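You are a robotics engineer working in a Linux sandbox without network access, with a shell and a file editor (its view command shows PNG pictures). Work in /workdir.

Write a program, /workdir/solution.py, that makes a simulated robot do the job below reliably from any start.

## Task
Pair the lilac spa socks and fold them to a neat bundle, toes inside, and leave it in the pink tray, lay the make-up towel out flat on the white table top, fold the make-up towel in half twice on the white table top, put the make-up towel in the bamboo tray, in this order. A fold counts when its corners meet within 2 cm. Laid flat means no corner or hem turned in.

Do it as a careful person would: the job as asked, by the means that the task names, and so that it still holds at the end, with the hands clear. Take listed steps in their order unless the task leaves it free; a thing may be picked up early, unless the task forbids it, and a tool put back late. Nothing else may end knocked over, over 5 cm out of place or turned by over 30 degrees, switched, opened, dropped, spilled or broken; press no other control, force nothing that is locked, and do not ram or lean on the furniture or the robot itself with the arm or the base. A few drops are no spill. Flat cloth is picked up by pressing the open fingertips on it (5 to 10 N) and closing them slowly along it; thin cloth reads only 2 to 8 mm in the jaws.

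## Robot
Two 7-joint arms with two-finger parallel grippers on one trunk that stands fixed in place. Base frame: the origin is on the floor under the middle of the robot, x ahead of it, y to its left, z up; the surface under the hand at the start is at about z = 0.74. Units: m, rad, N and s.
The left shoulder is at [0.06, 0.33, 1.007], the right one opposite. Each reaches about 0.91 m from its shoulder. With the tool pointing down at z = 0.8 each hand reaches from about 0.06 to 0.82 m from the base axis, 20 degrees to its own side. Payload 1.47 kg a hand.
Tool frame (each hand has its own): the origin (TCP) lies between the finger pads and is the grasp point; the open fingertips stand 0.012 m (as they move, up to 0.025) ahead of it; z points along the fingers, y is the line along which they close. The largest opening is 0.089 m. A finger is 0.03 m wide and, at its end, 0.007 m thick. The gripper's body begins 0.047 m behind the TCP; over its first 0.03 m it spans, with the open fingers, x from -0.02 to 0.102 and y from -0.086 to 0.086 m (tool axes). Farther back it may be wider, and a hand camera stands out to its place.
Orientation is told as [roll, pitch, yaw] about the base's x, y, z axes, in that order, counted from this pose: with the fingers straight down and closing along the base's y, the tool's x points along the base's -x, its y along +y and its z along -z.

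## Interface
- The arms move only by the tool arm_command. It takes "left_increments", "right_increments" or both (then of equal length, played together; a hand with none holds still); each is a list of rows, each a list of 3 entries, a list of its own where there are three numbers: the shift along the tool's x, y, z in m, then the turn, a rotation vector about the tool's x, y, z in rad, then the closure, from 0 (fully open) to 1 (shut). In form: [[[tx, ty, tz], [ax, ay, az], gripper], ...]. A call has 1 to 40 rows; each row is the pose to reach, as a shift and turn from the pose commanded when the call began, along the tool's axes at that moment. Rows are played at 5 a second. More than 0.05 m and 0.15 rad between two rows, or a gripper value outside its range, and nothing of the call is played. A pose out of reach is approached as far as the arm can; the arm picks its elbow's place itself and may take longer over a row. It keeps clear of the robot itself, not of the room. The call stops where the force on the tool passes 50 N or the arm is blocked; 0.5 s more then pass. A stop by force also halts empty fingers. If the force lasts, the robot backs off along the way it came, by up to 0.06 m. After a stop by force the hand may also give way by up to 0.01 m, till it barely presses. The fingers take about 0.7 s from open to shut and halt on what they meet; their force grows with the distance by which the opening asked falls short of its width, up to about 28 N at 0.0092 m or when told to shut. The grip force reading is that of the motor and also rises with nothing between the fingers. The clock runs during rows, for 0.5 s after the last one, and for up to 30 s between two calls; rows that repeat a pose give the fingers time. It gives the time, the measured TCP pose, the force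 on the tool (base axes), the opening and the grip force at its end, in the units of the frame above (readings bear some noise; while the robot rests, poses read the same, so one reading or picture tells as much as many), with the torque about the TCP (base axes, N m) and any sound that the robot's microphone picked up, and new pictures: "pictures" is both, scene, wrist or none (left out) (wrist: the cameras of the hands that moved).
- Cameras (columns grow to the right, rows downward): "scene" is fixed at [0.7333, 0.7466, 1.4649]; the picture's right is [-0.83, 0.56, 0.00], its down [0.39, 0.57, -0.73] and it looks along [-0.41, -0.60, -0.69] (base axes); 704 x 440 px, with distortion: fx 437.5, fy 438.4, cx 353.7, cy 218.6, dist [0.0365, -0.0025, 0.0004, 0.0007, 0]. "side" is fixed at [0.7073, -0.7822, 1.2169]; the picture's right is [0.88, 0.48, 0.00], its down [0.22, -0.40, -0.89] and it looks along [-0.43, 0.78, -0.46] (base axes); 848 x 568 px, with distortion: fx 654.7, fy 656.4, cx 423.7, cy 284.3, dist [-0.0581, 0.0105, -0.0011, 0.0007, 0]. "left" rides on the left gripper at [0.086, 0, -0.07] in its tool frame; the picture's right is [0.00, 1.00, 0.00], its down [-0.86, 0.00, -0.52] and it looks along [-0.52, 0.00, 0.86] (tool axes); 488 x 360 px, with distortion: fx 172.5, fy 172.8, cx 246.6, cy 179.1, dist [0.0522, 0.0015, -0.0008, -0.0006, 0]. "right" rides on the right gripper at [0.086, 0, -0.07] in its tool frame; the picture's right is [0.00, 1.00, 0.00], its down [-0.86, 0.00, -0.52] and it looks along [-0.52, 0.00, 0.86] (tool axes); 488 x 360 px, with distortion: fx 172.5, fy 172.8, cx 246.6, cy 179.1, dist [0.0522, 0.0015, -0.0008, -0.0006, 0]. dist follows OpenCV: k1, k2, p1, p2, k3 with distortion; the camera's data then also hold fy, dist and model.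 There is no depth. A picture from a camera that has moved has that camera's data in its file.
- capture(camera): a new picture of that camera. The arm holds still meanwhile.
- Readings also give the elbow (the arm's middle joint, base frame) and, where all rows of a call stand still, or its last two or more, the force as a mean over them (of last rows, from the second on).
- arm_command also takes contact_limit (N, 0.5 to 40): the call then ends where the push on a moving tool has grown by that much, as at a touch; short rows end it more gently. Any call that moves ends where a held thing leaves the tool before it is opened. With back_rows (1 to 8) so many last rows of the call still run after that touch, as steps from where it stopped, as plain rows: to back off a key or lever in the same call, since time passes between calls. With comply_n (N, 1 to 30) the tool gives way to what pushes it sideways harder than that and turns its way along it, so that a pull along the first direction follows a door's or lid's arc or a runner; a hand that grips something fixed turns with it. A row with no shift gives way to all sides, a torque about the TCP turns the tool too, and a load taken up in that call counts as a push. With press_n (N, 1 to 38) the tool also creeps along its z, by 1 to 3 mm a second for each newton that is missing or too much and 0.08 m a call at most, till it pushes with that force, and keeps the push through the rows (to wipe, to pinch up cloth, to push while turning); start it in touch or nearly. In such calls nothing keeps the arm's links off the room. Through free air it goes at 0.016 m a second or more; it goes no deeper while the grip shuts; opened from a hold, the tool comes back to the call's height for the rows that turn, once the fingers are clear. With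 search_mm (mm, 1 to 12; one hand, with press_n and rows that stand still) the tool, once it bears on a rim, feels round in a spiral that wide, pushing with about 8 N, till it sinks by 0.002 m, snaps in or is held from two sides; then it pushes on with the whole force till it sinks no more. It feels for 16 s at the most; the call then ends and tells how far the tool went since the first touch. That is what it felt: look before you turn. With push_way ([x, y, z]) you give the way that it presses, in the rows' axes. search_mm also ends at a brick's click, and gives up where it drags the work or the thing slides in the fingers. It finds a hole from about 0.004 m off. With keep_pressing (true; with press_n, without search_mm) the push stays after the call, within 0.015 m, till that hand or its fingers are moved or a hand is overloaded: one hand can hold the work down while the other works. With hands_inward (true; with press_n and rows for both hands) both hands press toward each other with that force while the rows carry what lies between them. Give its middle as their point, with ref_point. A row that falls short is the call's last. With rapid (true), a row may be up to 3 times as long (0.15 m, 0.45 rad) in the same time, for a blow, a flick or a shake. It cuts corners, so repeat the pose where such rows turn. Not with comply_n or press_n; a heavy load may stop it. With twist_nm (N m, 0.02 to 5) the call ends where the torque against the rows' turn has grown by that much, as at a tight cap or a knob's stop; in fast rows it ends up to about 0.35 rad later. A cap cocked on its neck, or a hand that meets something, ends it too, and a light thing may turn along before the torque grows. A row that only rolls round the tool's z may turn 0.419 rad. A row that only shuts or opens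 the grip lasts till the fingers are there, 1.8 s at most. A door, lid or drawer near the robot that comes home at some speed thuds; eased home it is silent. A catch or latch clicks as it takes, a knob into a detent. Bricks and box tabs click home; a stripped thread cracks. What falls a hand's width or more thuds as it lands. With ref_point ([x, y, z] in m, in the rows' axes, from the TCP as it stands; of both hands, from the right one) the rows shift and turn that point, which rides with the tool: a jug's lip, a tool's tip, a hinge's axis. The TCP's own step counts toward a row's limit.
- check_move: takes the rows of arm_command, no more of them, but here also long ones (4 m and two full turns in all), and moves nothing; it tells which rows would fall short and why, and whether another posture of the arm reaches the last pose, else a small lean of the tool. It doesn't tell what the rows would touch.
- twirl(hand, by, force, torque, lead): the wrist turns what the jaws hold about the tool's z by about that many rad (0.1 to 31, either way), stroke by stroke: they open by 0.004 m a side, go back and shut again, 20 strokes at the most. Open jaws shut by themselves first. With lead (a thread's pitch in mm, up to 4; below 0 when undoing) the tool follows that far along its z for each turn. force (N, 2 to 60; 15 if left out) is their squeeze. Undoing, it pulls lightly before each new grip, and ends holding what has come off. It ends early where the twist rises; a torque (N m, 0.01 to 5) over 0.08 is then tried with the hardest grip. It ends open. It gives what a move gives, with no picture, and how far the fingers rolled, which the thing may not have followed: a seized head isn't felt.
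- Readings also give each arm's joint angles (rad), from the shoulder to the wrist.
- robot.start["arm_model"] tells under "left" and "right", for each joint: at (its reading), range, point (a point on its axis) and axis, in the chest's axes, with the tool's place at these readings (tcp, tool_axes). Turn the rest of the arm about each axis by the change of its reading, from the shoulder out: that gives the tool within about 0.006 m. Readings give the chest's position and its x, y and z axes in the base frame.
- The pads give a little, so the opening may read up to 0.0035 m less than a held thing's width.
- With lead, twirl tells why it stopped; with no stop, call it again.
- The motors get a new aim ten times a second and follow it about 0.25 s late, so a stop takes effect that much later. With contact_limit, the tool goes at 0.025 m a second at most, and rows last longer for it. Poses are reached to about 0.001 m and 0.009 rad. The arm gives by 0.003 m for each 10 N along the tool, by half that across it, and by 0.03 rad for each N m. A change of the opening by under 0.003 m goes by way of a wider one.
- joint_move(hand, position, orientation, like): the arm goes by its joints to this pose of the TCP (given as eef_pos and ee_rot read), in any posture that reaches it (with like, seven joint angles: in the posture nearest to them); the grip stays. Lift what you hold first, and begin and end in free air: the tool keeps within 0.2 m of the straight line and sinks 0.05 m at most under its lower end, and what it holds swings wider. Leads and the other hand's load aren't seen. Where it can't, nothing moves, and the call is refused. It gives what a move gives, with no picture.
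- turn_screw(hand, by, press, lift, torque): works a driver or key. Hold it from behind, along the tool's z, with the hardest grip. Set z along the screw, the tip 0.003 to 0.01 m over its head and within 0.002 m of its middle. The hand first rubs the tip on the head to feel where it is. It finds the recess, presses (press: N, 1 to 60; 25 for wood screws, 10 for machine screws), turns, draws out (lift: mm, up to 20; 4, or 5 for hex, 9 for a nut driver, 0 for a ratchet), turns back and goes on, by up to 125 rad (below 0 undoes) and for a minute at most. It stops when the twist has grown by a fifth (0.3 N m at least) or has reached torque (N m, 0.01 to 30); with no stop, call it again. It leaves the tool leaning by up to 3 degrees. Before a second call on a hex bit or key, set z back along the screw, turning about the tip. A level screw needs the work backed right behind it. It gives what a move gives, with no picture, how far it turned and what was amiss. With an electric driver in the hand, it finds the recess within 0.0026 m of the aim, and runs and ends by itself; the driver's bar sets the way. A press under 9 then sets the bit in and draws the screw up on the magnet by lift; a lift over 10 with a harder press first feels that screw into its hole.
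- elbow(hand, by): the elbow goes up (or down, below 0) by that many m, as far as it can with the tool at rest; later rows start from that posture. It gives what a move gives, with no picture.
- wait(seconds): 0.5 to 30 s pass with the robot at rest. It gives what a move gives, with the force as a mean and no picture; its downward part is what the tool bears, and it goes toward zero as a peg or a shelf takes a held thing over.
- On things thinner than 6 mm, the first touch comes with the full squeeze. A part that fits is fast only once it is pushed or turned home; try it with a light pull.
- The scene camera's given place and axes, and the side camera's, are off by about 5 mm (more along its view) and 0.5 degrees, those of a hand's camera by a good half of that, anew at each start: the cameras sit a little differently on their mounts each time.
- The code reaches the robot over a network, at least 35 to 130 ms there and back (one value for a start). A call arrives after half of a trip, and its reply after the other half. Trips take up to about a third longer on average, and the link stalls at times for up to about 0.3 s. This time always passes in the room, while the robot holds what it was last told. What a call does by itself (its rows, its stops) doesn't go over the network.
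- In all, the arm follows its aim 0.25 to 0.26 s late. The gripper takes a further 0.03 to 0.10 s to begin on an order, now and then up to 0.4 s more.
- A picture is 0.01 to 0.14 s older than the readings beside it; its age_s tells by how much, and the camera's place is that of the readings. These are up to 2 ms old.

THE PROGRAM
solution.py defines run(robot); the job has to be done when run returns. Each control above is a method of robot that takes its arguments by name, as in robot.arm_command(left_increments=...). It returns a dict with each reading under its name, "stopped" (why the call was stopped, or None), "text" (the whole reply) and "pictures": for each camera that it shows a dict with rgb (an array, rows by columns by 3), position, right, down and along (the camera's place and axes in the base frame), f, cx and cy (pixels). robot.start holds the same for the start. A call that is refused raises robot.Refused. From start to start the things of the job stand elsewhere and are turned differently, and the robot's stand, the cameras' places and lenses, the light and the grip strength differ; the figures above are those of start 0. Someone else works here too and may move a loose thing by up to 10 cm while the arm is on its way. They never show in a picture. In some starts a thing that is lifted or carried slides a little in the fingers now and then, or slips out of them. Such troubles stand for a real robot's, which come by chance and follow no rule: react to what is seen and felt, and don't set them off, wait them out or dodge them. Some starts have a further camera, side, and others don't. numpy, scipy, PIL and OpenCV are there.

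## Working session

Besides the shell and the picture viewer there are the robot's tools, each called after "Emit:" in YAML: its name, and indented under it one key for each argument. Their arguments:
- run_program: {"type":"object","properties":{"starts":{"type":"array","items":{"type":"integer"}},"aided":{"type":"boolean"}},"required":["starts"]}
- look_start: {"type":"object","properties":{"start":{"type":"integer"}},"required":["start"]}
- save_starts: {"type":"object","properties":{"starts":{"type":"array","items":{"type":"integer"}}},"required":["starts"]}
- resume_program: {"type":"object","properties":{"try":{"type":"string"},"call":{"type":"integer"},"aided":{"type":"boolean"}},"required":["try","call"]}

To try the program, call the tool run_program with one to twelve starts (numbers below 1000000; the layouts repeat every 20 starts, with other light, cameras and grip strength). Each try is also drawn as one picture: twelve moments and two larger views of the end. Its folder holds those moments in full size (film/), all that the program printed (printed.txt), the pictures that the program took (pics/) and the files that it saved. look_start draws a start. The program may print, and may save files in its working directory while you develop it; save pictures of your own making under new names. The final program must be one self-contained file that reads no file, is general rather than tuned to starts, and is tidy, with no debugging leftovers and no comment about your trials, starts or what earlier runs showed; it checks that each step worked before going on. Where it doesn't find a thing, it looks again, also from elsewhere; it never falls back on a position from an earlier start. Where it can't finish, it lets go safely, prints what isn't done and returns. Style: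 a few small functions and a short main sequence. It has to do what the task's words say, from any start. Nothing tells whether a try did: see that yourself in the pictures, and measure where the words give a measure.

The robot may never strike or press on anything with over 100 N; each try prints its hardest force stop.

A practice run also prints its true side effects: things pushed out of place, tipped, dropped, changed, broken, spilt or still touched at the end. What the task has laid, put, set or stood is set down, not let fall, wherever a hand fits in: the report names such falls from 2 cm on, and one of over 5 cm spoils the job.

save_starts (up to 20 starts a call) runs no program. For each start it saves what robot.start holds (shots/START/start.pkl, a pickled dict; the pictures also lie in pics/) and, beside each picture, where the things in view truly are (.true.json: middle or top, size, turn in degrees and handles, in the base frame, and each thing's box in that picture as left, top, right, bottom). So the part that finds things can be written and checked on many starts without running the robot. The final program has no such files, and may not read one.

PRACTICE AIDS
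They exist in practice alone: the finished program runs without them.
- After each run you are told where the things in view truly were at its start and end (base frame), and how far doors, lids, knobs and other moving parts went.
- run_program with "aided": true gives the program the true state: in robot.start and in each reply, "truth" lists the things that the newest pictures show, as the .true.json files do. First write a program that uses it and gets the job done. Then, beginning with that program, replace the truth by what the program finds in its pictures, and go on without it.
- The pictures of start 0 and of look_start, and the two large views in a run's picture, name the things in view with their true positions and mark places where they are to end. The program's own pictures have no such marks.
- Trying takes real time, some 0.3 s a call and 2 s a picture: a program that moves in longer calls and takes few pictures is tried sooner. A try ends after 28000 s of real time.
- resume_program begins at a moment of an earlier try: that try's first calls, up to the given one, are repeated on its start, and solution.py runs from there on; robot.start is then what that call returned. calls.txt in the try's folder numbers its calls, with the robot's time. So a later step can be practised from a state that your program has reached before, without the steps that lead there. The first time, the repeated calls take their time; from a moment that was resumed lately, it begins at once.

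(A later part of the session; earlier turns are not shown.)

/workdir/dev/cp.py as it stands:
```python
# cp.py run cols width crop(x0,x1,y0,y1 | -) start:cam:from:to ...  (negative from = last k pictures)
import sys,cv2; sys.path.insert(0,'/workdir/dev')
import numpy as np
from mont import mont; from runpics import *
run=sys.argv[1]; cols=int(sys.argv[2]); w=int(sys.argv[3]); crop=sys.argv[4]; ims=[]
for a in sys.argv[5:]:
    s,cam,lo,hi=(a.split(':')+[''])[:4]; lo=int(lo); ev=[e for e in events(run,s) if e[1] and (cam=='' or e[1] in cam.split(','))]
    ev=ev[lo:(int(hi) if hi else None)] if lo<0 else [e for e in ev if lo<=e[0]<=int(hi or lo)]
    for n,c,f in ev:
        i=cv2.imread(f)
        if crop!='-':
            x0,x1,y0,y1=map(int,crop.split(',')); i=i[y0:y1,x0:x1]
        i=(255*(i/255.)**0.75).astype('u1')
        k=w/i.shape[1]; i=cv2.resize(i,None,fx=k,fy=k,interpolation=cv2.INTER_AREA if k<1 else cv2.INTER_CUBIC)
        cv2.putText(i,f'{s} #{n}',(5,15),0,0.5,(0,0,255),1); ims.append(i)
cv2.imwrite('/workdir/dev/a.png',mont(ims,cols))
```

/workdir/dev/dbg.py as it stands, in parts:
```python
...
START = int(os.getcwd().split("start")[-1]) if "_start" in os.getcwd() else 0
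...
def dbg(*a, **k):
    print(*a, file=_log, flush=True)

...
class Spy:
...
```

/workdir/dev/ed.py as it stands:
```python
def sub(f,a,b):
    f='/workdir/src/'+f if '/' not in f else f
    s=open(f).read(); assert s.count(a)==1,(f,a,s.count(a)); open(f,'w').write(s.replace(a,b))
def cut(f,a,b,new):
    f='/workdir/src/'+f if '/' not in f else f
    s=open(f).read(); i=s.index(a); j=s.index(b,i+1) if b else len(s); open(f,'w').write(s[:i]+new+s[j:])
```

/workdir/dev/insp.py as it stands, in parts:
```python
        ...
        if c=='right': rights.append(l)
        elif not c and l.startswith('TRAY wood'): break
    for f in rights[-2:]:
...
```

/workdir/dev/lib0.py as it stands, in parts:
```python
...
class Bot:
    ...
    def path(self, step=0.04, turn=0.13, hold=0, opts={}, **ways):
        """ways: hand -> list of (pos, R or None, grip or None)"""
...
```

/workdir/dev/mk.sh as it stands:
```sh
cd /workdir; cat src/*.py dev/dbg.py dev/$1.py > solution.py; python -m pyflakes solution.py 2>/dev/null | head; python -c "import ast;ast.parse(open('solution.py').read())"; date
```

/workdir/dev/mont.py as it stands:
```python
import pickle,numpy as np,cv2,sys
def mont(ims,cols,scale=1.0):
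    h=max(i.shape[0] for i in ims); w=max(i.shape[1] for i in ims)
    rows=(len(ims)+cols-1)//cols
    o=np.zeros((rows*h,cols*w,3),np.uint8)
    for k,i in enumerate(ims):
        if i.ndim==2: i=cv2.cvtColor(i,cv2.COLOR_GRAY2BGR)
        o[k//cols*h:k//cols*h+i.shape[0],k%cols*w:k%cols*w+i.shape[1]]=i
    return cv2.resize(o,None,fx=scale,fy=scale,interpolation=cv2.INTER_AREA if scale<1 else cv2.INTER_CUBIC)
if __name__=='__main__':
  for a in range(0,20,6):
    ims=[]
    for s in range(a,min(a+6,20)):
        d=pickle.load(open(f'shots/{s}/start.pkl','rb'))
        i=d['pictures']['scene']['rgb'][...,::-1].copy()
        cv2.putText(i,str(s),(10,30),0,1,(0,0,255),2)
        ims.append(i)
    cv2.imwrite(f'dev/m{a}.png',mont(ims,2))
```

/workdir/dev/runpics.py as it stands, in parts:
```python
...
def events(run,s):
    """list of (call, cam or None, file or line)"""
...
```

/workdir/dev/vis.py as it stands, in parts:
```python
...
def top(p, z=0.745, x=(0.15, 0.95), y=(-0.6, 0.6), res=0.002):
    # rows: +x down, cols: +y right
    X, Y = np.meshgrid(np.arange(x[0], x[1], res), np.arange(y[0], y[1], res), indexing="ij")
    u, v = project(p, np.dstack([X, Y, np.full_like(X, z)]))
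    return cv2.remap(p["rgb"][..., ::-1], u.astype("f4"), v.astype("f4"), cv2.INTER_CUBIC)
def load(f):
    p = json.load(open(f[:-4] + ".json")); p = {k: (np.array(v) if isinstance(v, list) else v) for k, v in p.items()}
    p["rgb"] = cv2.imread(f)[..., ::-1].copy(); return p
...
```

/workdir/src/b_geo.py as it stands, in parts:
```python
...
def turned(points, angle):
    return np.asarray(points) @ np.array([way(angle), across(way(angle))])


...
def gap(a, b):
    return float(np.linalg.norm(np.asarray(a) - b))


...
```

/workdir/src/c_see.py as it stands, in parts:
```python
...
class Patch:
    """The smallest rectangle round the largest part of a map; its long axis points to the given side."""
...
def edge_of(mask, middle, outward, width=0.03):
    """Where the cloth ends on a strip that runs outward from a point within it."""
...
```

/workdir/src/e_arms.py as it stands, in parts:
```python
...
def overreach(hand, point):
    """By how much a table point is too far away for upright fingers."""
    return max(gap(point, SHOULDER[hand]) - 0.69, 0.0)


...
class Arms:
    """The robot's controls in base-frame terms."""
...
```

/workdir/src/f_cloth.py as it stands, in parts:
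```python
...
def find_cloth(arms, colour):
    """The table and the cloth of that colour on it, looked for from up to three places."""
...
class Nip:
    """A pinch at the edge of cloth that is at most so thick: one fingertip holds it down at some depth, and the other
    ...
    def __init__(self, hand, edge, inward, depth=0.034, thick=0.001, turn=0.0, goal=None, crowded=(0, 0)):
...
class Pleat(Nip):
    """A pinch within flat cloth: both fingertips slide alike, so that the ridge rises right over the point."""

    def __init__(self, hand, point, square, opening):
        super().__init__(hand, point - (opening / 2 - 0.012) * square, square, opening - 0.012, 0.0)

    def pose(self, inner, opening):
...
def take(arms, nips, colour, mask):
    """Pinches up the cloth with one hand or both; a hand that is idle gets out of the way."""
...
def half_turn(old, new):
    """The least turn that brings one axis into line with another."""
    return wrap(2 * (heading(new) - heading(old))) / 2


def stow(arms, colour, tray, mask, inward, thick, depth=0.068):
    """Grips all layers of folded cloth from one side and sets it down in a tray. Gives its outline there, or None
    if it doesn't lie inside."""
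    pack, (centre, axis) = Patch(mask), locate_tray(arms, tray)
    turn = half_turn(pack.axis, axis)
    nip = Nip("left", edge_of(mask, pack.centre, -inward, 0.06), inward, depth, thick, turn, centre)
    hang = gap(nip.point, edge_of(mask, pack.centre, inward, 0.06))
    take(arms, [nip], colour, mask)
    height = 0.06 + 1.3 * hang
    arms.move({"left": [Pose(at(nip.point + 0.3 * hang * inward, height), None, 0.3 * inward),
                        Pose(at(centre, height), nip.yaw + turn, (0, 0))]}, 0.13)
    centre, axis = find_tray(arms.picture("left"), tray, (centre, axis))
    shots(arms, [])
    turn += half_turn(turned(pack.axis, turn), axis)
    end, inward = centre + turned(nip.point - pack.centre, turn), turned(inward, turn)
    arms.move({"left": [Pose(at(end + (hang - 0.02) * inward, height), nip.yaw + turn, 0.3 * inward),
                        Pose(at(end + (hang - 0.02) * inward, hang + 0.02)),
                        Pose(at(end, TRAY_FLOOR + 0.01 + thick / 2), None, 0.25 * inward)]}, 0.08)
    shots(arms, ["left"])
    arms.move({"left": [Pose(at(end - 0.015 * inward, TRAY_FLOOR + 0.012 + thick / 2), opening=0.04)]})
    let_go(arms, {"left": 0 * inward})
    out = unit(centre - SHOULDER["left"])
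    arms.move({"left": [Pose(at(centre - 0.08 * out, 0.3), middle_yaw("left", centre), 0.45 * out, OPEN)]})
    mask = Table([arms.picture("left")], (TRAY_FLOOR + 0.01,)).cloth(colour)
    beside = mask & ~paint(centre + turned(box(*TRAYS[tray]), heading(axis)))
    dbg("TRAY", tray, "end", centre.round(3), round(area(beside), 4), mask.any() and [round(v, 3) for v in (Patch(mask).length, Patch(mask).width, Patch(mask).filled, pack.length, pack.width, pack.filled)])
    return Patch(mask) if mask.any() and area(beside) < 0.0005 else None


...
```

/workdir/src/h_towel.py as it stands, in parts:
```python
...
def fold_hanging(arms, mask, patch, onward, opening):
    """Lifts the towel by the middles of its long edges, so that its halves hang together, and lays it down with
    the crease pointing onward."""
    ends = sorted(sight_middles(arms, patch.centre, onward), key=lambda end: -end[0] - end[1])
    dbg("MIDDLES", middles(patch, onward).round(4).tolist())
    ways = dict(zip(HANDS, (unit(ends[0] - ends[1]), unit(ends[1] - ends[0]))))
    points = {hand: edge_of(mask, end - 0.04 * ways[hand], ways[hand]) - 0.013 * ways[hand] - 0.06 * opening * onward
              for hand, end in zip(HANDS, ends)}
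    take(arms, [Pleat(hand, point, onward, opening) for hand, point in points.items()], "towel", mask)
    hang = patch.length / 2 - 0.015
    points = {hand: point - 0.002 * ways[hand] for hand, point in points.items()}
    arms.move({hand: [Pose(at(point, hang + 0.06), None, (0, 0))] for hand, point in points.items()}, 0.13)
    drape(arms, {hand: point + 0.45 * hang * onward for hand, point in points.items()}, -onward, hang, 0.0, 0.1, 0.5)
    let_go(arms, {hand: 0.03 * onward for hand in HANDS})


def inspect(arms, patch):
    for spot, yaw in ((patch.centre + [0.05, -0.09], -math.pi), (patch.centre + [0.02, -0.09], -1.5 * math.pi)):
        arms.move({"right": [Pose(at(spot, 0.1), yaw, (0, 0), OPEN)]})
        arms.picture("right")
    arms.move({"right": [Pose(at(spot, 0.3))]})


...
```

View /workdir/dev/a.png

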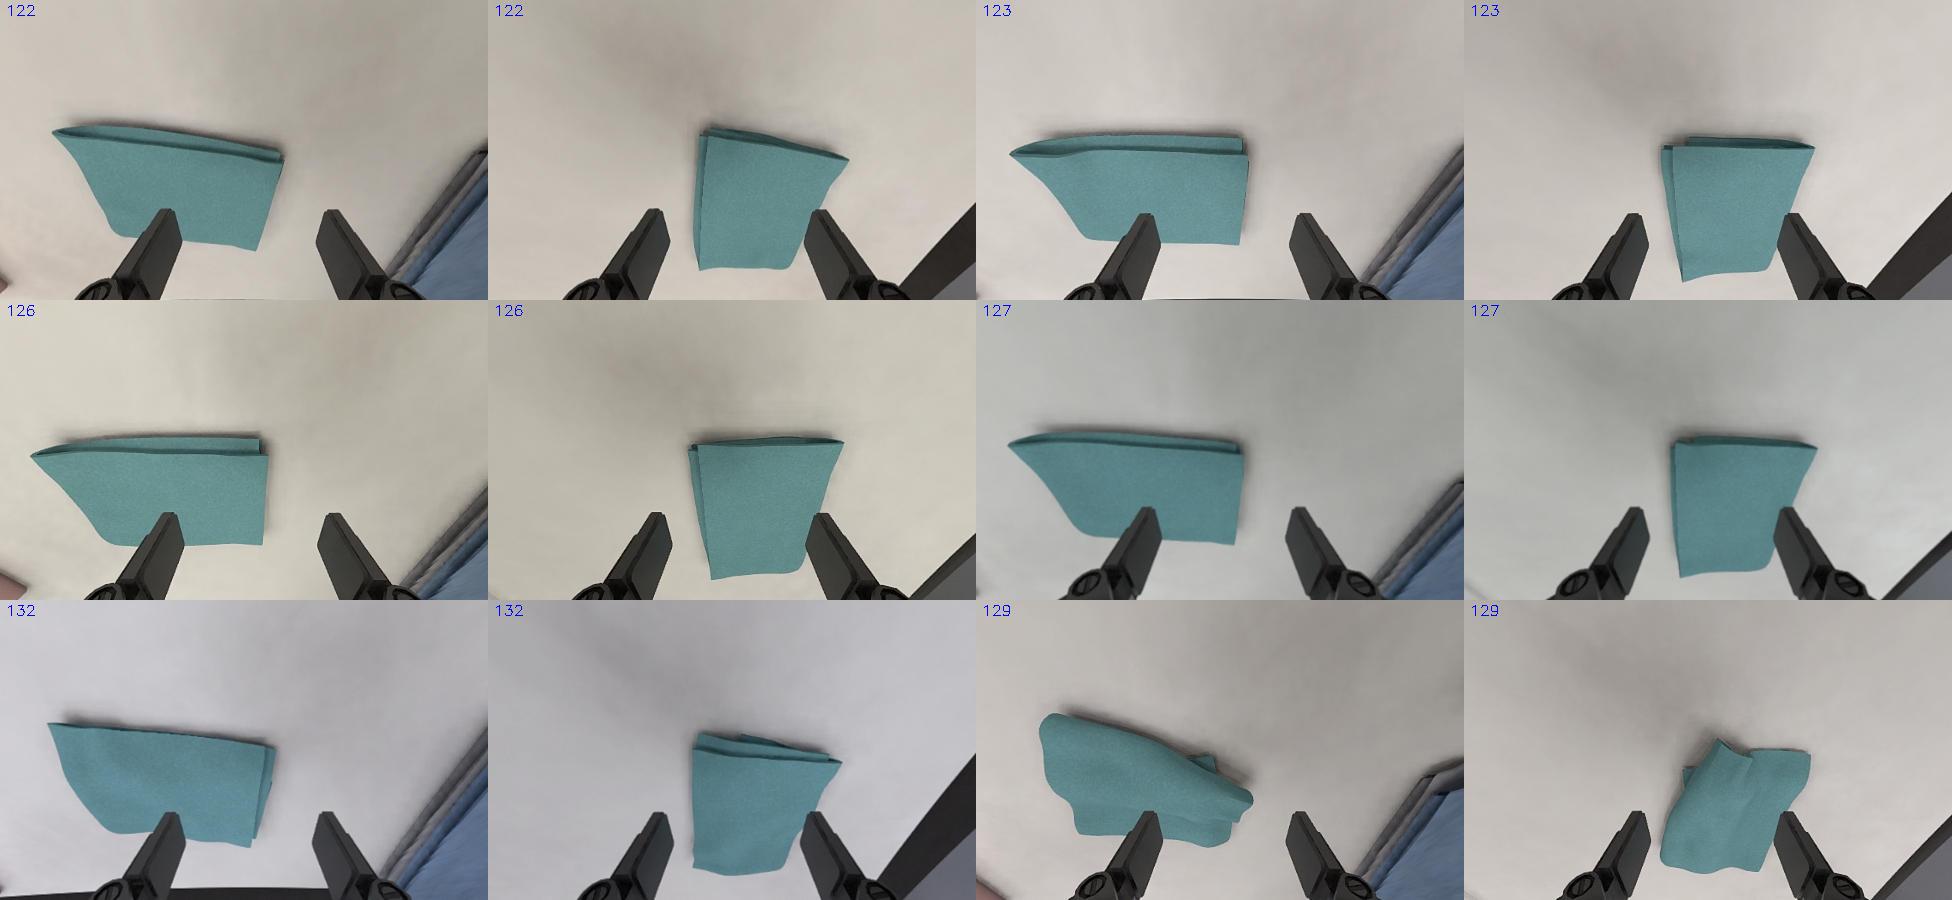

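```bash
cd /workdir; cat dev/lg.py; python dev/lg.py runs/013_start127/log.txt 220 232 | cut -c1-330; echo; python dev/lg.py runs/013_start127/log.txt 263 275 | cut -c1-330; echo;  python dev/lg.py runs/013_start127/log.txt 285 296 | cut -c1-330; echo; python dev/lg.py runs/013_start125/log.txt 251 262 | cut -c1-330
```

```text
import sys,re
# lg.py log from to
a=int(sys.argv[2]) if len(sys.argv)>2 else 0; b=int(sys.argv[3]) if len(sys.argv)>3 else 9999
n=0
for l in open(sys.argv[1]):
    m=re.match(r'  #(\d+) ',l)
    if m: n=int(m.group(1))
    if not a<=n<=b or 'capture' in l: continue
    l=re.sub(r'(-?\d+\.\d{3})\d+',r'\1',l.strip()); l=re.sub(r' [rq]=\[[^\]]*\]' if len(sys.argv)<5 else r' r=\[[^\]]*\]','',l).replace(', ',',').replace('np.float64','').replace('array','').replace('approached as far as the arm can','')
    print(l[:260])
SIGHTS [[[0.342,-0.044],[0.632,-0.073]],[[0.351,-0.042],[0.641,-0.069]]]
MIDDLES [[0.352,-0.045],[0.636,-0.074]]
#221 [420.1|4] arm 11  L p=[0.636,-0.072,0.873] F=[0.1,-0.2,-0.1] w=0.035 g=0.1 R p=[0.376,-0.050,0.873] F=[0.3,-0.1,0.2] w=0.035 g=0.1
UNMOVED left 0.003
UNMOVED right 0.002
#224 [422.1|6] arm 5  L p=[0.636,-0.073,0.770] F=[0.4,-0.2,0.8] w=0.035 g=0.0 R p=[0.376,-0.049,0.770] F=[0.6,0.2,0.7] w=0.035 g=0.0
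#225 [423.4|9] arm 4 {'press_n': 6} L p=[0.637,-0.073,0.768] F=[-0.8,1.1,5.2] w=0.035 g=0.2 R p=[0.376,-0.049,0.768] F=[-1.5,-0.9,5.5] w=0.035 g=0.4
THICK 0.004 0.0 [-0.  0.]
THICK 0.004 0.0 [-0.  0.]
#226 [431.2|52] arm 9 {'press_n': 6} L p=[0.637,-0.074,0.769] F=[-0.8,1.3,6.7] w=0.005 g=5.0 R p=[0.377,-0.048,0.768] F=[0.1,-0.8,6.2] w=0.0 g=22.9
#227 [432.9|13] arm 2  L p=[0.636,-0.073,0.776] F=[0.9,-0.4,0.2] w=0.005 g=5.3 R p=[0.375,-0.049,0.777] F=[0.0,-0.2,0.3] w=0.0 g=22.6
MISHAP the fingers caught no cloth
#228 [435.3|12] arm 8  R p=[0.376,-0.068,0.897] F=[1.3,0.0,0.4] w=0.026 g=0.0
#229 [437.9|13] arm 10  R p=[0.380,-0.392,1.162] F=[-0.6,-1.6,-0.5] w=0.089 g=0.1
#230 [440.4|12] arm 8  L p=[0.637,-0.054,0.897] F=[-0.2,0.8,-0.3] w=0.031 g=0.0
#231 [444.6|11] arm 14  L p=[0.381,0.388,1.166] F=[-0.9,-0.1,0.4] w=0.088 g=0.0
#232 [447.4|6] arm 7  L p=[0.420,0.141,1.179] F=[0.2,0.0,-1.0] w=0.088 g=0.1 R p=[0.423,-0.198,1.180] F=[-0.5,-0.2,0.0] w=0.089 g=0.0

#263 [497.4|10] arm 11  L p=[0.645,-0.047,0.875] F=[0.4,-0.3,-0.6] w=0.036 g=0.1 R p=[0.383,-0.048,0.874] F=[0.3,1.3,0.2] w=0.036 g=0.0
UNMOVED left 0.003
UNMOVED right 0.003
#266 [500.4|5] arm 5  L p=[0.643,-0.048,0.769] F=[-1.0,-0.2,1.4] w=0.036 g=0.1 R p=[0.386,-0.051,0.771] F=[-0.4,-1.1,0.3] w=0.036 g=0.0
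#267 [501.7|10] arm 4 {'press_n': 6} L p=[0.643,-0.049,0.768] F=[-2.3,0.1,4.8] w=0.036 g=0.4 R p=[0.386,-0.051,0.768] F=[-0.5,-0.1,5.2] w=0.036 g=0.4
THICK 0.004 0.0 [-0. -0.]
THICK 0.004 0.0 [-0. -0.]
#268 [509.1|54] arm 9 {'press_n': 6} L p=[0.644,-0.049,0.768] F=[-0.4,0.0,5.5] w=0.000 g=22.7 R p=[0.388,-0.050,0.769] F=[0.8,0.7,5.6] w=0.006 g=5.3
#269 [510.1|9] arm 2  L p=[0.642,-0.048,0.775] F=[0.1,-0.4,-0.3] w=0.000 g=22.8 R p=[0.385,-0.051,0.778] F=[0.1,-0.9,0.8] w=0.006 g=5.3
MISHAP the fingers caught no cloth
#270 [512.6|17] arm 8  L p=[0.643,-0.028,0.895] F=[-1.4,-0.4,-1.2] w=0.026 g=0.1
#271 [516.7|23] arm 14  L p=[0.381,0.390,1.165] F=[-0.8,0.0,0.1] w=0.088 g=0.1
#272 [519.3|6] arm 8  R p=[0.387,-0.071,0.898] F=[0.2,-0.7,-0.7] w=0.032 g=0.1
#273 [521.7|3] joi 0 {'hand': 'right','position': [0.43,-0.25,1.18],'orientation': [0,0,3.141],'like': [0.2,-0.3,0,1.8,0,1.6,0.2]} L p=[0.380,0.389,1.165] F=[-1.3,-0.2,0.3] w=0.088 g=0.0 R p=[0.429,-0.249,1.179] F=[0.2,1.1,0.1] w=0.032 g=0.0
#274 [523.8|5] arm 4  R p=[0.382,-0.388,1.165] F=[-0.1,0.7,-0.4] w=0.088 g=0.0
#275 [526.5|6] arm 7  L p=[0.420,0.141,1.179] F=[0.8,-1.0,0.1] w=0.088 g=0.1 R p=[0.421,-0.203,1.179] F=[-0.1,-0.2,0.0] w=0.088 g=0.0

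#285 [545.1|7] arm 11  L p=[0.649,-0.052,0.872] F=[0.7,0.2,-1.2] w=0.035 g=0.2 R p=[0.379,-0.053,0.874] F=[0.0,0.4,0.6] w=0.035 g=0.0
UNMOVED left 0.002
UNMOVED right 0.003
#288 [547.3|4] arm 5  L p=[0.648,-0.049,0.770] F=[0.4,0.4,-0.4] w=0.035 g=0.1 R p=[0.381,-0.052,0.771] F=[-0.4,-0.2,0.5] w=0.035 g=0.1
#289 [548.6|10] arm 4 {'press_n': 6} L p=[0.648,-0.050,0.768] F=[-1.9,1.5,5.3] w=0.035 g=0.7 R p=[0.381,-0.052,0.768] F=[-0.8,-2.0,5.9] w=0.035 g=0.5
THICK 0.004 0.0 [-0. -0.]
THICK 0.004 0.0 [-0. -0.]
#290 [556.0|65] arm 9 {'press_n': 6} L p=[0.649,-0.050,0.768] F=[-1.8,0.5,5.1] w=0.006 g=6.0 R p=[0.383,-0.051,0.769] F=[-1.2,0.1,5.6] w=0.007 g=8.1
#291 [557.0|8] arm 2  L p=[0.647,-0.049,0.774] F=[1.4,-0.5,-0.4] w=0.006 g=5.3 R p=[0.381,-0.053,0.778] F=[-0.3,0.2,0.3] w=0.006 g=6.2
#295 [560.5|20] arm 10  L p=[0.644,-0.047,1.026] F=[0.1,1.0,-0.9] w=0.006 g=4.7 R p=[0.382,-0.050,1.026] F=[0.0,-0.2,-0.4] w=0.006 g=5.8
#296 [562.9|25] arm 9  L p=[0.646,-0.243,1.014] F=[-0.7,-0.3,-0.7] w=0.005 g=4.6 R p=[0.387,-0.251,1.016] F=[0.1,0.0,-1.3] w=0.006 g=5.6

#251 [474.1|6] arm 10  L p=[0.634,-0.142,0.873] F=[0.3,0.5,-0.2] w=0.035 g=0.0 R p=[0.373,-0.145,0.873] F=[0.3,0.0,-0.6] w=0.035 g=0.0
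UNMOVED left 0.002
UNMOVED right 0.001
#254 [476.3|8] arm 5  L p=[0.635,-0.144,0.772] F=[0.4,0.1,-0.2] w=0.035 g=0.1 R p=[0.375,-0.152,0.772] F=[0.8,0.3,-0.1] w=0.035 g=0.0
#255 [477.7|10] arm 4 {'press_n': 6} L p=[0.638,-0.145,0.770] F=[-2.5,1.2,6.5] w=0.036 g=1.6 R p=[0.375,-0.151,0.768] F=[-1.8,-1.1,6.3] w=0.035 g=0.7
THICK 0.005 0.0 [0.13 0.  ]
THICK 0.004 0.0 [-0. -0.]
#256 [480.9|29] arm 9 {'press_n': 6} L p=[0.639,-0.145,0.771] F=[-2.0,0.9,6.3] w=0.007 g=21.7 R p=[0.376,-0.151,0.767] F=[-0.6,-0.5,6.0] w=0.000 g=21.5
#257 [482.1|4] arm 2  L p=[0.637,-0.143,0.776] F=[-0.1,0.2,-0.3] w=0.003 g=26.0 R p=[0.375,-0.152,0.777] F=[-0.5,-0.1,-0.2] w=0.000 g=20.9 stopped in row 2 (right hand): the held thing left the tool; the commanded pose is now the measured one
MISHAP the fingers caught no cloth
#258 [484.5|20] arm 8  R p=[0.373,-0.173,0.896] F=[0.0,0.0,0.0] w=0.025 g=0.0
#259 [486.9|19] arm 9  R p=[0.382,-0.388,1.165] F=[0.2,0.5,0.1] w=0.088 g=0.0
#260 [489.5|13] arm 8  L p=[0.637,-0.124,0.897] F=[0.4,-1.0,0.1] w=0.029 g=0.1
#261 [493.5|9] arm 16  L p=[0.380,0.391,1.160] F=[-0.9,-0.1,-0.1] w=0.088 g=0.0
#262 [496.2|4] arm 7  L p=[0.422,0.141,1.178] F=[0.0,0.2,0.0] w=0.088 g=0.1 R p=[0.420,-0.200,1.179] F=[0.6,-0.7,-0.1] w=0.088 g=0.2
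```

```bash
cd /workdir; cp -r src old/src5; python - <<'E'
exec(open('dev/ed.py').read())
sub('f_cloth.py','''    def __init__(self, hand, point, square, opening):
        super().__init__(hand, point - (opening / 2 - 0.012) * square, square, opening - 0.012, 0.0)
''','''    def __init__(self, hand, point, square, opening, crowded):
        super().__init__(hand, point - opening / 2 * square + 0.012 * square, square, opening - 0.012, 0.0,
                         crowded=crowded)
''')
E
grep -n "class Pleat" -A12 src/f_cloth.py
```

```text
63:class Pleat(Nip):
64-    """A pinch within flat cloth: both fingertips slide alike, so that the ridge rises right over the point."""
65-
66-    def __init__(self, hand, point, square, opening, crowded):
67-        super().__init__(hand, point - opening / 2 * square + 0.012 * square, square, opening - 0.012, 0.0,
68-                         crowded=crowded)
69-
70-    def pose(self, inner, opening):
71-        return super().pose(inner - np.r_[(self.opening - opening) / 2 * self.inward, 0], opening)
72-
73-
74-def press(arms, hands, force=6):
75-    """Sinks the open fingertips until they bear on what lies under them."""
```

```bash
cd /workdir; python - <<'E'
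exec(open('dev/ed.py').read())
sub('f_cloth.py','''        super().__init__(hand, point - opening / 2 * square + 0.012 * square, square, opening - 0.012, 0.0,
                         crowded=crowded)
''','''        super().__init__(hand, point - (opening / 2 - 0.012) * square, square, opening - 0.012, 0.0, crowded=crowded)
''')
sub('h_towel.py','''    take(arms, [Pleat(hand, point, onward, opening) for hand, point in points.items()], "towel", mask)
''','''    close = gap(*ends) < 0.26
    take(arms, [Pleat(hand, point, onward, opening, -ways[hand] * close) for hand, point in points.items()], "towel", mask)
''')
sub('f_cloth.py','''    turn = half_turn(pack.axis, axis)
    nip = Nip("left", edge_of(mask, pack.centre, -inward, 0.06), inward, depth, thick, turn, centre)
''','''    edge = edge_of(mask, pack.centre, -inward, 0.06)
    turn = min(half_turn(pack.axis, axis) + math.pi * np.array([-1, 0, 1]),
               key=lambda turn: 0.006 * abs(turn) + overreach("left", centre + turned(edge - pack.centre, turn)))
    nip = Nip("left", edge, inward, depth, thick, turn, centre)
''')
E
cat > dev/res.py <<'E'

def run(robot):
    try:
        arms = Arms(Spy(robot))
        dbg("VARIANT")
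        table, mask = find_cloth(arms, "towel"); patch = Patch(mask)
        dbg("LOOK", patch.length, patch.width, patch.filled)
        onward = {126: -1, 122: 1, 132: 1, 139: -1}[START] * Patch(mask, X).axis
        fold_hanging(arms, mask, patch, onward, 0.052)
        table, mask = find_cloth(arms, "towel"); patch = Patch(mask)
        dbg("LOOK", patch.length, patch.width, patch.filled)
        print(patch.length, patch.width, patch.filled)
        inspect(arms, patch)
    except Exception:
        dbg(traceback.format_exc()); raise
E
sh dev/mk.sh res; grep -n "" runs/013_start126/calls.txt | sed -n '176,184p' | cut -c1-150; for s in 126 122 132 139; do grep -B3 "^LOOK [0-9]* 1 " runs/013_start$s/log.txt | head -4 | cut -c1-100; done
```

```text
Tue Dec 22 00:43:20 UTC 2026
176:176 323.1 s capture
177:177 325.8 s arm_command
178:178 329.1 s arm_command
179:179 330.7 s arm_command
180:180 330.8 s capture
181:181 330.9 s capture
182:182 334.9 s arm_command
183:183 335.1 s capture
184:184 340.1 s arm_command
  #179 [330.7|3] arm 1  L p=[0.4232, 0.14, 1.1807] r=[0.002, 0.299, 3.14] q=[0.4, -0.4, 0.1, 1.9, -0
  #180 capture left pic 65 ('lila', [0.403, -0.6, 0.799], [[0.337, -0.6, 0.783], [0.448, -0.641, 0.7
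  #181 capture right pic 66 ('lila', [0.403, -0.6, 0.799], [[0.337, -0.6, 0.783], [0.448, -0.641, 0.
LOOK 181 1 0.0667 0.294 0.232 0.98 [(90, 5), (94, 1), (85, 4), (90, 5)]
  #184 [356.7|4] arm 1  L p=[0.4221, 0.1404, 1.179] r=[0.002, 0.3, -3.14] q=[0.7, -0.4, -0.1, 1.9, -
  #185 capture left pic 63 ('lila', [0.439, -0.593, 0.793], [[0.348, -0.61, 0.782], [0.49, -0.648, 0
  #186 capture right pic 64 ('lila', [0.439, -0.593, 0.793], [[0.348, -0.61, 0.782], [0.49, -0.648, 
LOOK 186 1 0.0664 0.297 0.23 0.97 [(93, 3), (103, 2), (88, 0), (94, 1)]
  #144 [253.7|3] arm 1  L p=[0.4226, 0.1395, 1.1786] r=[-0.004, 0.298, -3.138] q=[0.9, -0.4, -0.2, 1
  #145 capture left pic 53 ('lila', [0.331, 0.468, 0.764], [[0.273, 0.429, 0.76], [0.375, 0.424, 0.7
  #146 capture right pic 54 ('lila', [0.331, 0.468, 0.764], [[0.273, 0.429, 0.76], [0.375, 0.424, 0.
LOOK 146 1 0.0677 0.312 0.228 0.95 [(122, 1), (94, 1), (90, 3)]
  #155 [283.0|3] arm 1  L p=[0.4227, 0.1388, 1.1779] r=[-0.01, 0.301, -3.141] q=[1.1, -0.4, -0.3, 1.
  #156 capture left pic 56 ('lila', [0.405, -0.588, 0.799], [[0.349, -0.56, 0.78], [0.34, -0.63, 0.7
  #157 capture right pic 57 ('lila', [0.405, -0.588, 0.799], [[0.349, -0.56, 0.78], [0.34, -0.63, 0.
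LOOK 157 1 0.0662 0.297 0.23 0.97 [(94, 5), (90, 3), (92, 3), (85, 2)]
```

Emit:
resume_program:
  try: "013_start126"
  call: 181
  aided: true

```text
start 126: the program crashed; ended at 349 s after 12 calls; force stops 0; side effects: none; picture: runs/014_start126/film.png
truly, at the start (base frame, m): pink tray top [0.354, 0.369, 0.746], turned -76.0 degrees; lilac spa sock middle [0.583, 0.002, 0.743]; lilac spa sock middle [0.325, 0.031, 0.743]; make-up towel middle [0.367, -0.295, 0.761]; white table top top [0.584, -0.1, 0.74], turned -90.0 degrees; bamboo tray top [0.797, 0.491, 0.746], turned -117.0 degrees; green t-shirt middle [0.712, -0.54, 0.785]; folded blue t-shirt middle [0.388, -0.584, 0.769], turned -89.0 degrees; pink tray middle [0.354, 0.369, 0.757], turned -76.0 degrees; folded grey t-shirt middle [0.405, -0.579, 0.749], turned -91.0 degrees
truly, at the end (base frame, m): pink tray top [0.354, 0.369, 0.746], turned -76.0 degrees; lilac spa sock middle [0.404, -0.61, 0.798]; lilac spa sock middle [0.302, 0.469, 0.777]; make-up towel middle [0.54, -0.307, 0.757]; white table top top [0.584, -0.1, 0.74], turned -90.0 degrees; bamboo tray top [0.797, 0.491, 0.746], turned -117.0 degrees; folded blue t-shirt middle [0.388, -0.584, 0.769], turned -89.0 degrees; folded grey t-shirt middle [0.405, -0.579, 0.749], turned -91.0 degrees; green t-shirt middle [0.712, -0.54, 0.785]
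Traceback (most recent call last):
  File "solution.py", line 1268, in run
    fold_hanging(arms, mask, patch, onward, 0.052)
    ~~~~~~~~~~~~^^^^^^^^^^^^^^^^^^^^^^^^^^^^^^^^^^
  File "solution.py", line 1171, in fold_hanging
    take(arms, [Pleat(hand, point, onward, opening, -ways[hand] * close) for hand, point in points.items()], "towel", mask)
    ~~~~^^^^^^^^^^^^^^^^^^^^^^^^^^^^^^^^^^^^^^^^^^^^^^^^^^^^^^^^^^^^^^^^^^^^^^^^^^^^^^^^^^^^^^^^^^^^^^^^^^^^^^^^^^^^^^^^^^^
  File "solution.py", line 677, in take
    check_unmoved(arms, nips, colour, mask)
    ~~~~~~~~~~~~~^^^^^^^^^^^^^^^^^^^^^^^^^^
  File "solution.py", line 669, in check_unmoved
    raise Mishap(f"the {colour} has been moved")
<run_path>.Mishap: the towel has been moved
```

```bash
ls /workdir/runs | tail -3
```

```text
013_start137
013_start139
014_start126
```

```bash
cd /workdir; python dev/lg.py runs/014_start126/log.txt 0 99 q | cut -c1-330; grep capture runs/014_start126/log.txt | sed 's/.*\((.make[^)]*)\).*/\1/' | cut -c1-200; ls runs/014_start126/pics | head -30; python dev/cp.py 014 4 400 - 126::0:99
```

```text
VARIANT
#1 [334.3|3] arm 2  L p=[0.423,0.140,1.180] q=[0.4,-0.4,0.1,1.9,-0.1,1.4,0.5] F=[-0.7,0.2,-0.7] w=0.088 g=0.0 R p=[0.424,-0.199,1.178] q=[0.8,-0.5,-0.2,2.0,-0.3,1.4,0.6] F=[-0.9,-0.4,-0.4] w=0.088 g=0.1
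#2 [335.1|3] arm 1  L p=[0.423,0.140,1.179] q=[0.4,-0.4,0.1,1.9,-0.1,1.4,0.5] F=[-0.2,-0.7,-0.1] w=0.088 g=0.0 R p=[0.422,-0.2,1.179] q=[0.8,-0.5,-0.2,2.0,-0.3,1.4,0.5] F=[-0.6,0.4,0.0] w=0.088 g=0.0
LOOK 0.297 0.166 0.732
#5 [339.2|11] arm 14  L p=[0.496,-0.314,1.072] q=[0.8,0.8,0.4,0.8,-0.3,1.1,-0.3] F=[0.6,-0.3,1.1] w=0.088 g=0.3 R p=[0.378,-0.391,1.163] q=[0.7,-0.6,-0.5,1.9,-0.3,1.8,0.2] F=[-0.9,-0.2,0.2] w=0.088 g=0.1
#7 [344.5|13] arm 21  L p=[0.493,-0.311,1.068] q=[1.0,0.8,-0.1,0.9,0.0,1.0,2.4] F=[-0.8,0.3,-0.3] w=0.088 g=0.1 R p=[0.380,-0.389,1.165] q=[0.7,-0.6,-0.5,1.9,-0.3,1.8,0.2] F=[0.0,0.0,-0.3] w=0.088 g=0.1
#8 [345.8|5] arm 3  L p=[0.494,-0.313,1.072] q=[1.0,0.8,-0.1,0.8,0.1,1.1,2.7] F=[-1.1,1.2,-0.5] w=0.088 g=0.1 R p=[0.379,-0.390,1.164] q=[0.7,-0.6,-0.6,1.9,-0.3,1.8,0.2] F=[-0.8,-0.2,0.0] w=0.088 g=0.0
SIGHTS [[[0.496,-0.364],[0.488,-0.279]],[[0.492,-0.360],[0.494,-0.297]]]
MIDDLES [[0.500,-0.369],[0.492,-0.277]]
#10 [348.8|10] arm 10  L p=[0.492,-0.253,0.873] q=[1.0,1.0,-0.1,0.8,0.1,1.2,2.7] F=[0.2,1.6,1.3] w=0.051 g=0.0 R p=[0.499,-0.394,0.872] q=[0.5,0.1,-0.6,2.3,0.0,0.8,1.2] F=[-0.1,-0.4,0.7] w=0.052 g=0.0
UNMOVED left 0.006
UNMOVED right 0.018
Traceback (most recent call last):
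File "solution.py",line 1268,in run
fold_hanging(arms,mask,patch,onward,0.052)
~~~~~~~~~~~~^^^^^^^^^^^^^^^^^^^^^^^^^^^^^^^^^^
File "solution.py",line 1171,in fold_hanging
take(arms,[Pleat(hand,point,onward,opening,-ways[hand] * close) for hand,point in points.items()],"towel",mask)
~~~~^^^^^^^^^^^^^^^^^^^^^^^^^^^^^^^^^^^^^^^^^^^^^^^^^^^^^^^^^^^^^^^^^^^^^^^^^^^^^^^^^^^^^^^^^^^^^^^^^^^^^^^^^^^^^^^^^^^
File "solution.py",line 677,in take
check_unmoved(arms,nips,colour,mask)
~~~~~~~~~~~~~^^^^^^^^^^^^^^^^^^^^^^^^^^
File "solution.py",line 669,in check_unmoved
raise Mishap(f"the {colour} has been moved")
<run_path>.Mishap: the towel has been moved

('make', [0.54, -0.307, 0.757], [[0.353, -0.338, 0.76], [0.44, -0.406, 0.747], [0.635, -0.369, 0.755], [0.611, -0.215, 0.756]], 0.793, None)
('make', [0.54, -0.307, 0.757], [[0.353, -0.338, 0.76], [0.44, -0.406, 0.747], [0.635, -0.369, 0.755], [0.611, -0.215, 0.756]], 0.793, None)
('make', [0.54, -0.307, 0.757], [[0.353, -0.338, 0.76], [0.44, -0.406, 0.747], [0.635, -0.369, 0.755], [0.611, -0.215, 0.756]], 0.793, None)
('make', [0.54, -0.307, 0.757], [[0.353, -0.338, 0.76], [0.44, -0.406, 0.747], [0.635, -0.369, 0.755], [0.611, -0.215, 0.756]], 0.793, None)
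('make', [0.54, -0.307, 0.757], [[0.353, -0.338, 0.76], [0.44, -0.406, 0.747], [0.635, -0.369, 0.755], [0.611, -0.215, 0.756]], 0.793, None)
('make', [0.54, -0.307, 0.757], [[0.353, -0.338, 0.76], [0.44, -0.406, 0.747], [0.635, -0.369, 0.755], [0.611, -0.215, 0.756]], 0.793, None)
215_right.json
215_right.png
218_left.json
218_left.png
219_right.json
219_right.png
222_left.json
222_left.png
225_left.json
225_left.png
227_left.json
227_left.png
228_right.json
228_right.png
```

View /workdir/dev/a.png

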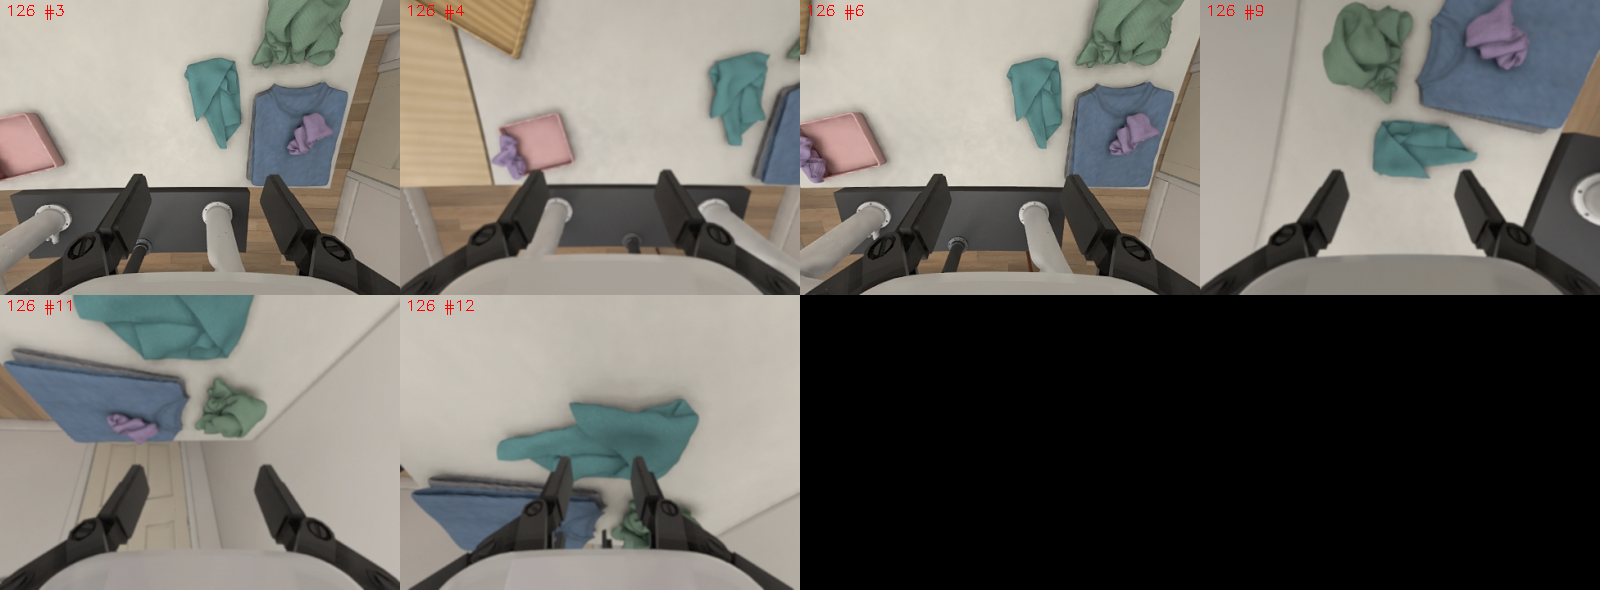

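```bash
cd /workdir; cat > dev/insp2.py <<'E'
# insp2.py run starts... : rectified close-ups before the first wood TRAY line
import sys; sys.path.insert(0,'/workdir/dev')
from vis import *; from mont import mont; from runpics import *
run=sys.argv[1]; ims=[]
for s in sys.argv[2:]:
    rights=[]
    for n,c,l in events(run,s):
        if c=='right': rights.append(l)
        elif not c and l.startswith('TRAY wood'): break
    p=load(rights[-2]); i=top(p,0.747,(0.2,0.9),(-0.5,0.4),0.002).astype(int)
    m=(i[...,1]-i[...,2]>25)&(i[...,0]-i[...,2]>25)&(i[...,1]>i[...,0]-15); r,c=np.nonzero(m); x,y=0.2+0.002*np.median(r),-0.5+0.002*np.median(c)
    xs,ys=(x-0.12,x+0.12),(y-0.15,y+0.15)
    i=top(p,0.747,xs,ys,0.0006); i=(255*(i/255.)**0.7).astype('u1'); i=cv2.addWeighted(i,2.5,cv2.GaussianBlur(i,(0,0),4),-1.5,0)
    cv2.line(i,(10,30),(43,30),(0,0,255),2); cv2.putText(i,f'{s}  (bar 2cm)',(5,15),0,0.5,(255,0,0),1); ims.append(i[:400,:500])
cv2.imwrite('/workdir/dev/a.png',mont(ims,3))
E
python dev/insp2.py 013 122 123 126 127 132
```

```text
(no output)
```

View /workdir/dev/a.png

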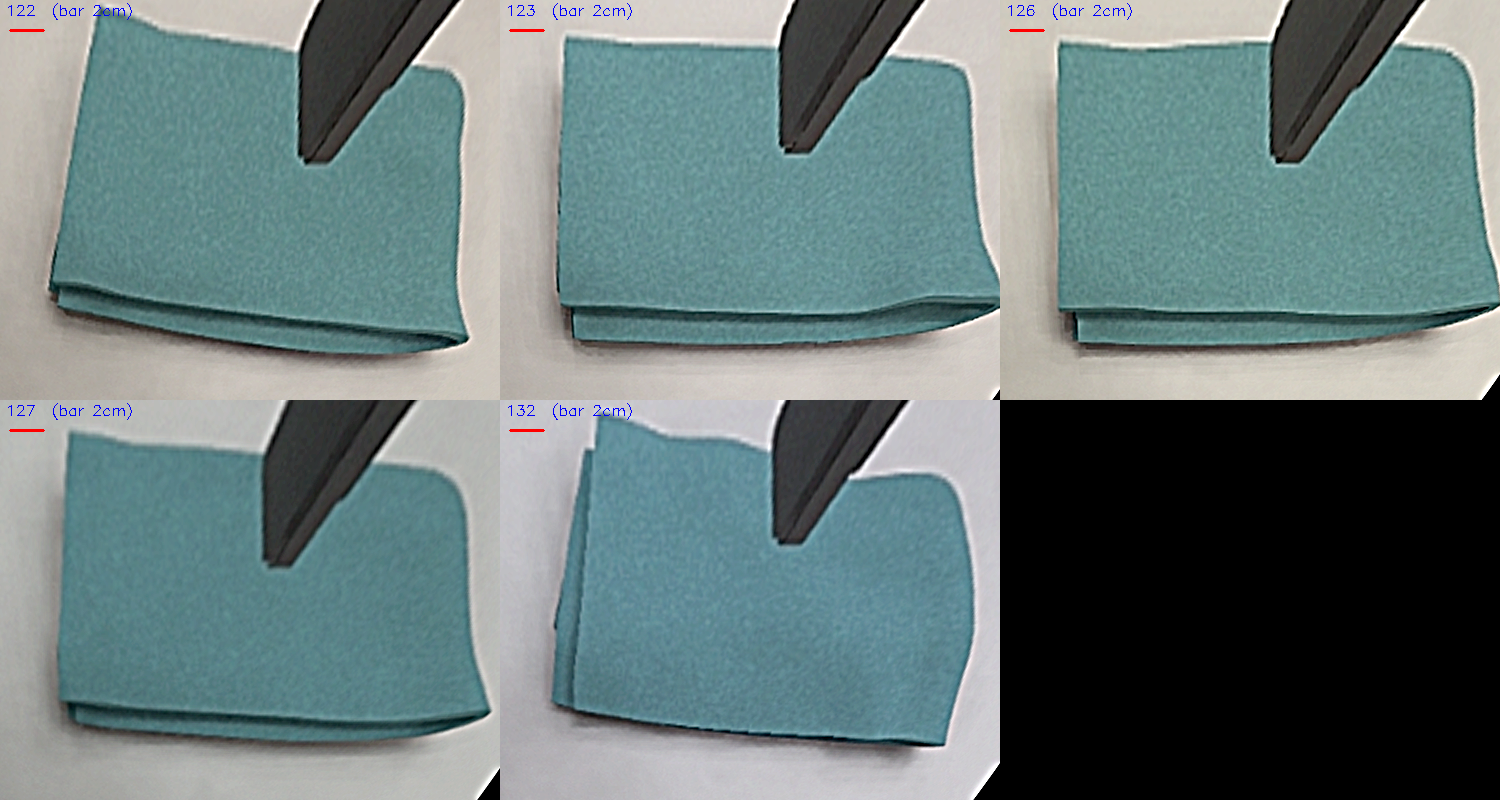

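```bash
cd /workdir; for s in 122 123 126 132; do echo == $s; n=$(grep -n "^TRAY wood" runs/013_start$s/log.txt | head -1 | cut -d: -f1); tail -n +$n runs/013_start$s/log.txt > /tmp/l.txt; python dev/lg.py /tmp/l.txt | sed 's/ R p=.*//' | cut -c1-140; done; python dev/cp.py 013 4 480 - 132:side,scene:-2 132:left:-2:-1 123:side,scene:-3 126:side,scene:-2
```

```text
== 122
TRAY wood 0.69 [0.836 0.576] 110
#241 [485.3|7] arm 12  L p=[0.463,-0.050,0.875] F=[0.4,-0.1,0.1] w=0.066 g=0.1
UNMOVED left -0.001
#243 [487.2|7] arm 5  L p=[0.465,-0.052,0.773] F=[-0.7,-0.5,1.5] w=0.067 g=0.7
#244 [488.6|14] arm 4 {'press_n': 6} L p=[0.466,-0.052,0.771] F=[-0.1,0.9,4.9] w=0.067 g=0.9
THICK 0.013 0.008 [0. 0.]
#245 [491.1|18] arm 9 {'press_n': 6} L p=[0.493,-0.057,0.774] F=[-2.1,0.2,4.8] w=0.014 g=27.9
#246 [492.8|9] arm 2  L p=[0.493,-0.058,0.784] F=[-0.2,0.5,-0.5] w=0.014 g=27.9
#249 [501.4|64] arm 36  L p=[0.822,0.575,0.965] F=[-0.4,0.4,-0.5] w=0.012 g=25.8
BARE 0.0
#252 [506.6|45] arm 19  L p=[0.803,0.562,0.786] F=[0.8,-0.6,0.7] w=0.012 g=24.7
#255 [507.7|9] arm 1  L p=[0.788,0.559,0.784] F=[-0.6,0.3,-1.1] w=0.040 g=0.1
#256 [510.3|15] arm 8  L p=[0.788,0.559,0.905] F=[-0.1,0.2,0.0] w=0.066 g=0.1
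#257 [513.5|6] arm 13  L p=[0.750,0.547,1.062] F=[0.8,0.5,-1.0] w=0.087 g=0.1
TRAY wood end [0.836 0.576] 0.0 [0.222,0.158,(0.788),0.235,0.163,(0.946)]
== 123
TRAY wood 1.29 [0.624 0.372] 90
#209 [407.2|8] arm 13  L p=[0.444,-0.095,0.878] F=[-0.2,0.1,0.4] w=0.047 g=0.0
UNMOVED left 0.000
#211 [410.0|11] arm 5  L p=[0.441,-0.097,0.776] F=[0.9,0.9,0.8] w=0.047 g=0.1
#212 [411.4|12] arm 4 {'press_n': 6} L p=[0.441,-0.097,0.774] F=[-0.2,0.7,4.3] w=0.047 g=0.6
THICK 0.013 0.008 [0. 0.]
#213 [413.8|25] arm 9 {'press_n': 6} L p=[0.456,-0.098,0.775] F=[-1.3,0.8,5.0] w=0.006 g=25.6
#214 [415.0|8] arm 2  L p=[0.456,-0.097,0.785] F=[-0.1,0.0,-0.7] w=0.006 g=23.9
#217 [421.7|58] arm 28  L p=[0.624,0.372,0.995] F=[0.5,0.0,-0.7] w=0.006 g=22.8
BARE 0.0
#220 [427.0|43] arm 20  L p=[0.572,0.37,0.788] F=[2.3,-0.3,3.7] w=0.006 g=22.5
#223 [428.6|15] arm 1  L p=[0.552,0.371,0.782] F=[0.8,-1.0,1.6] w=0.040 g=0.0
#224 [430.8|15] arm 8  L p=[0.553,0.372,0.901] F=[0.3,0.6,0.0] w=0.066 g=0.0
#225 [434.2|8] arm 14  L p=[0.534,0.365,1.062] F=[-0.1,-0.1,-0.4] w=0.088 g=0.1
TRAY wood end [0.624 0.372] 0.0 [0.187,0.169,(0.836),0.232,0.168,(0.964)]
== 126
TRAY wood 0.88 [0.796 0.484] 66
#220 [405.2|12] arm 13  L p=[0.433,-0.063,0.876] F=[-0.5,0.2,-0.1] w=0.046 g=0.1
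UNMOVED left 0.000
#222 [407.9|20] arm 5  L p=[0.438,-0.063,0.778] F=[-0.8,0.3,0.8] w=0.046 g=0.2
#223 [409.3|11] arm 4 {'press_n': 6} L p=[0.439,-0.063,0.775] F=[-1.0,2.0,3.6] w=0.046 g=0.2
THICK 0.014 0.008 [0. 0.]
#224 [411.8|22] arm 9 {'press_n': 6} L p=[0.454,-0.065,0.774] F=[-2.2,0.4,3.8] w=0.008 g=27.7
#225 [412.8|12] arm 2  L p=[0.454,-0.063,0.783] F=[-0.4,0.1,-0.5] w=0.008 g=27.9
#228 [420.4|66] arm 33  L p=[0.788,0.483,0.989] F=[0.2,0.1,-0.6] w=0.008 g=27.6
BARE 0.0
#231 [425.7|49] arm 20  L p=[0.750,0.502,0.788] F=[1.1,-0.7,3.8] w=0.008 g=27.7
#234 [427.3|10] arm 1  L p=[0.734,0.511,0.782] F=[-0.9,0.3,1.0] w=0.039 g=0.4
#235 [429.9|9] arm 8  L p=[0.736,0.511,0.901] F=[-0.3,-0.2,0.5] w=0.065 g=0.0
#236 [434.4|10] arm 19  L p=[0.705,0.464,1.064] F=[-0.5,0.1,-0.8] w=0.086 g=0.1
TRAY wood end [0.796 0.484] 0.0 [0.223,0.161,(0.918),0.232,0.16,(0.977)]
== 132
TRAY wood 1.23 [0.632 0.428] 88
#187 [322.9|9] arm 13  L p=[0.421,-0.051,0.874] F=[0.4,1.2,-0.2] w=0.066 g=0.1
UNMOVED left 0.003
#189 [324.9|6] arm 5  L p=[0.418,-0.050,0.774] F=[0.6,-0.6,2.1] w=0.066 g=0.3
#190 [326.2|11] arm 4 {'press_n': 6} L p=[0.419,-0.050,0.770] F=[-0.2,0.6,4.5] w=0.067 g=1.3
THICK 0.013 0.008 [0. 0.]
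#191 [328.6|22] arm 9 {'press_n': 6} L p=[0.444,-0.055,0.776] F=[-1.5,1.0,5.2] w=0.009 g=27.1
#192 [329.6|8] arm 2  L p=[0.445,-0.054,0.786] F=[0.1,-0.2,0.7] w=0.009 g=26.3
#195 [335.9|51] arm 28  L p=[0.632,0.426,0.972] F=[0.2,0.1,-0.5] w=0.008 g=24.8
BARE 0.0
#198 [341.1|45] arm 20  L p=[0.597,0.430,0.786] F=[1.1,-0.5,3.3] w=0.008 g=24.8
#201 [342.0|8] arm 1  L p=[0.582,0.429,0.784] F=[-0.3,0.3,-0.4] w=0.039 g=0.0
#202 [344.4|14] arm 8  L p=[0.581,0.429,0.904] F=[0.7,0.3,0.4] w=0.066 g=0.1
#203 [347.9|6] arm 15  L p=[0.543,0.412,1.062] F=[0.6,-0.3,-0.7] w=0.086 g=0.1
TRAY wood end [0.632 0.428] 0.0 [0.219,0.151,(0.963),0.23,0.168,(0.935)]
```

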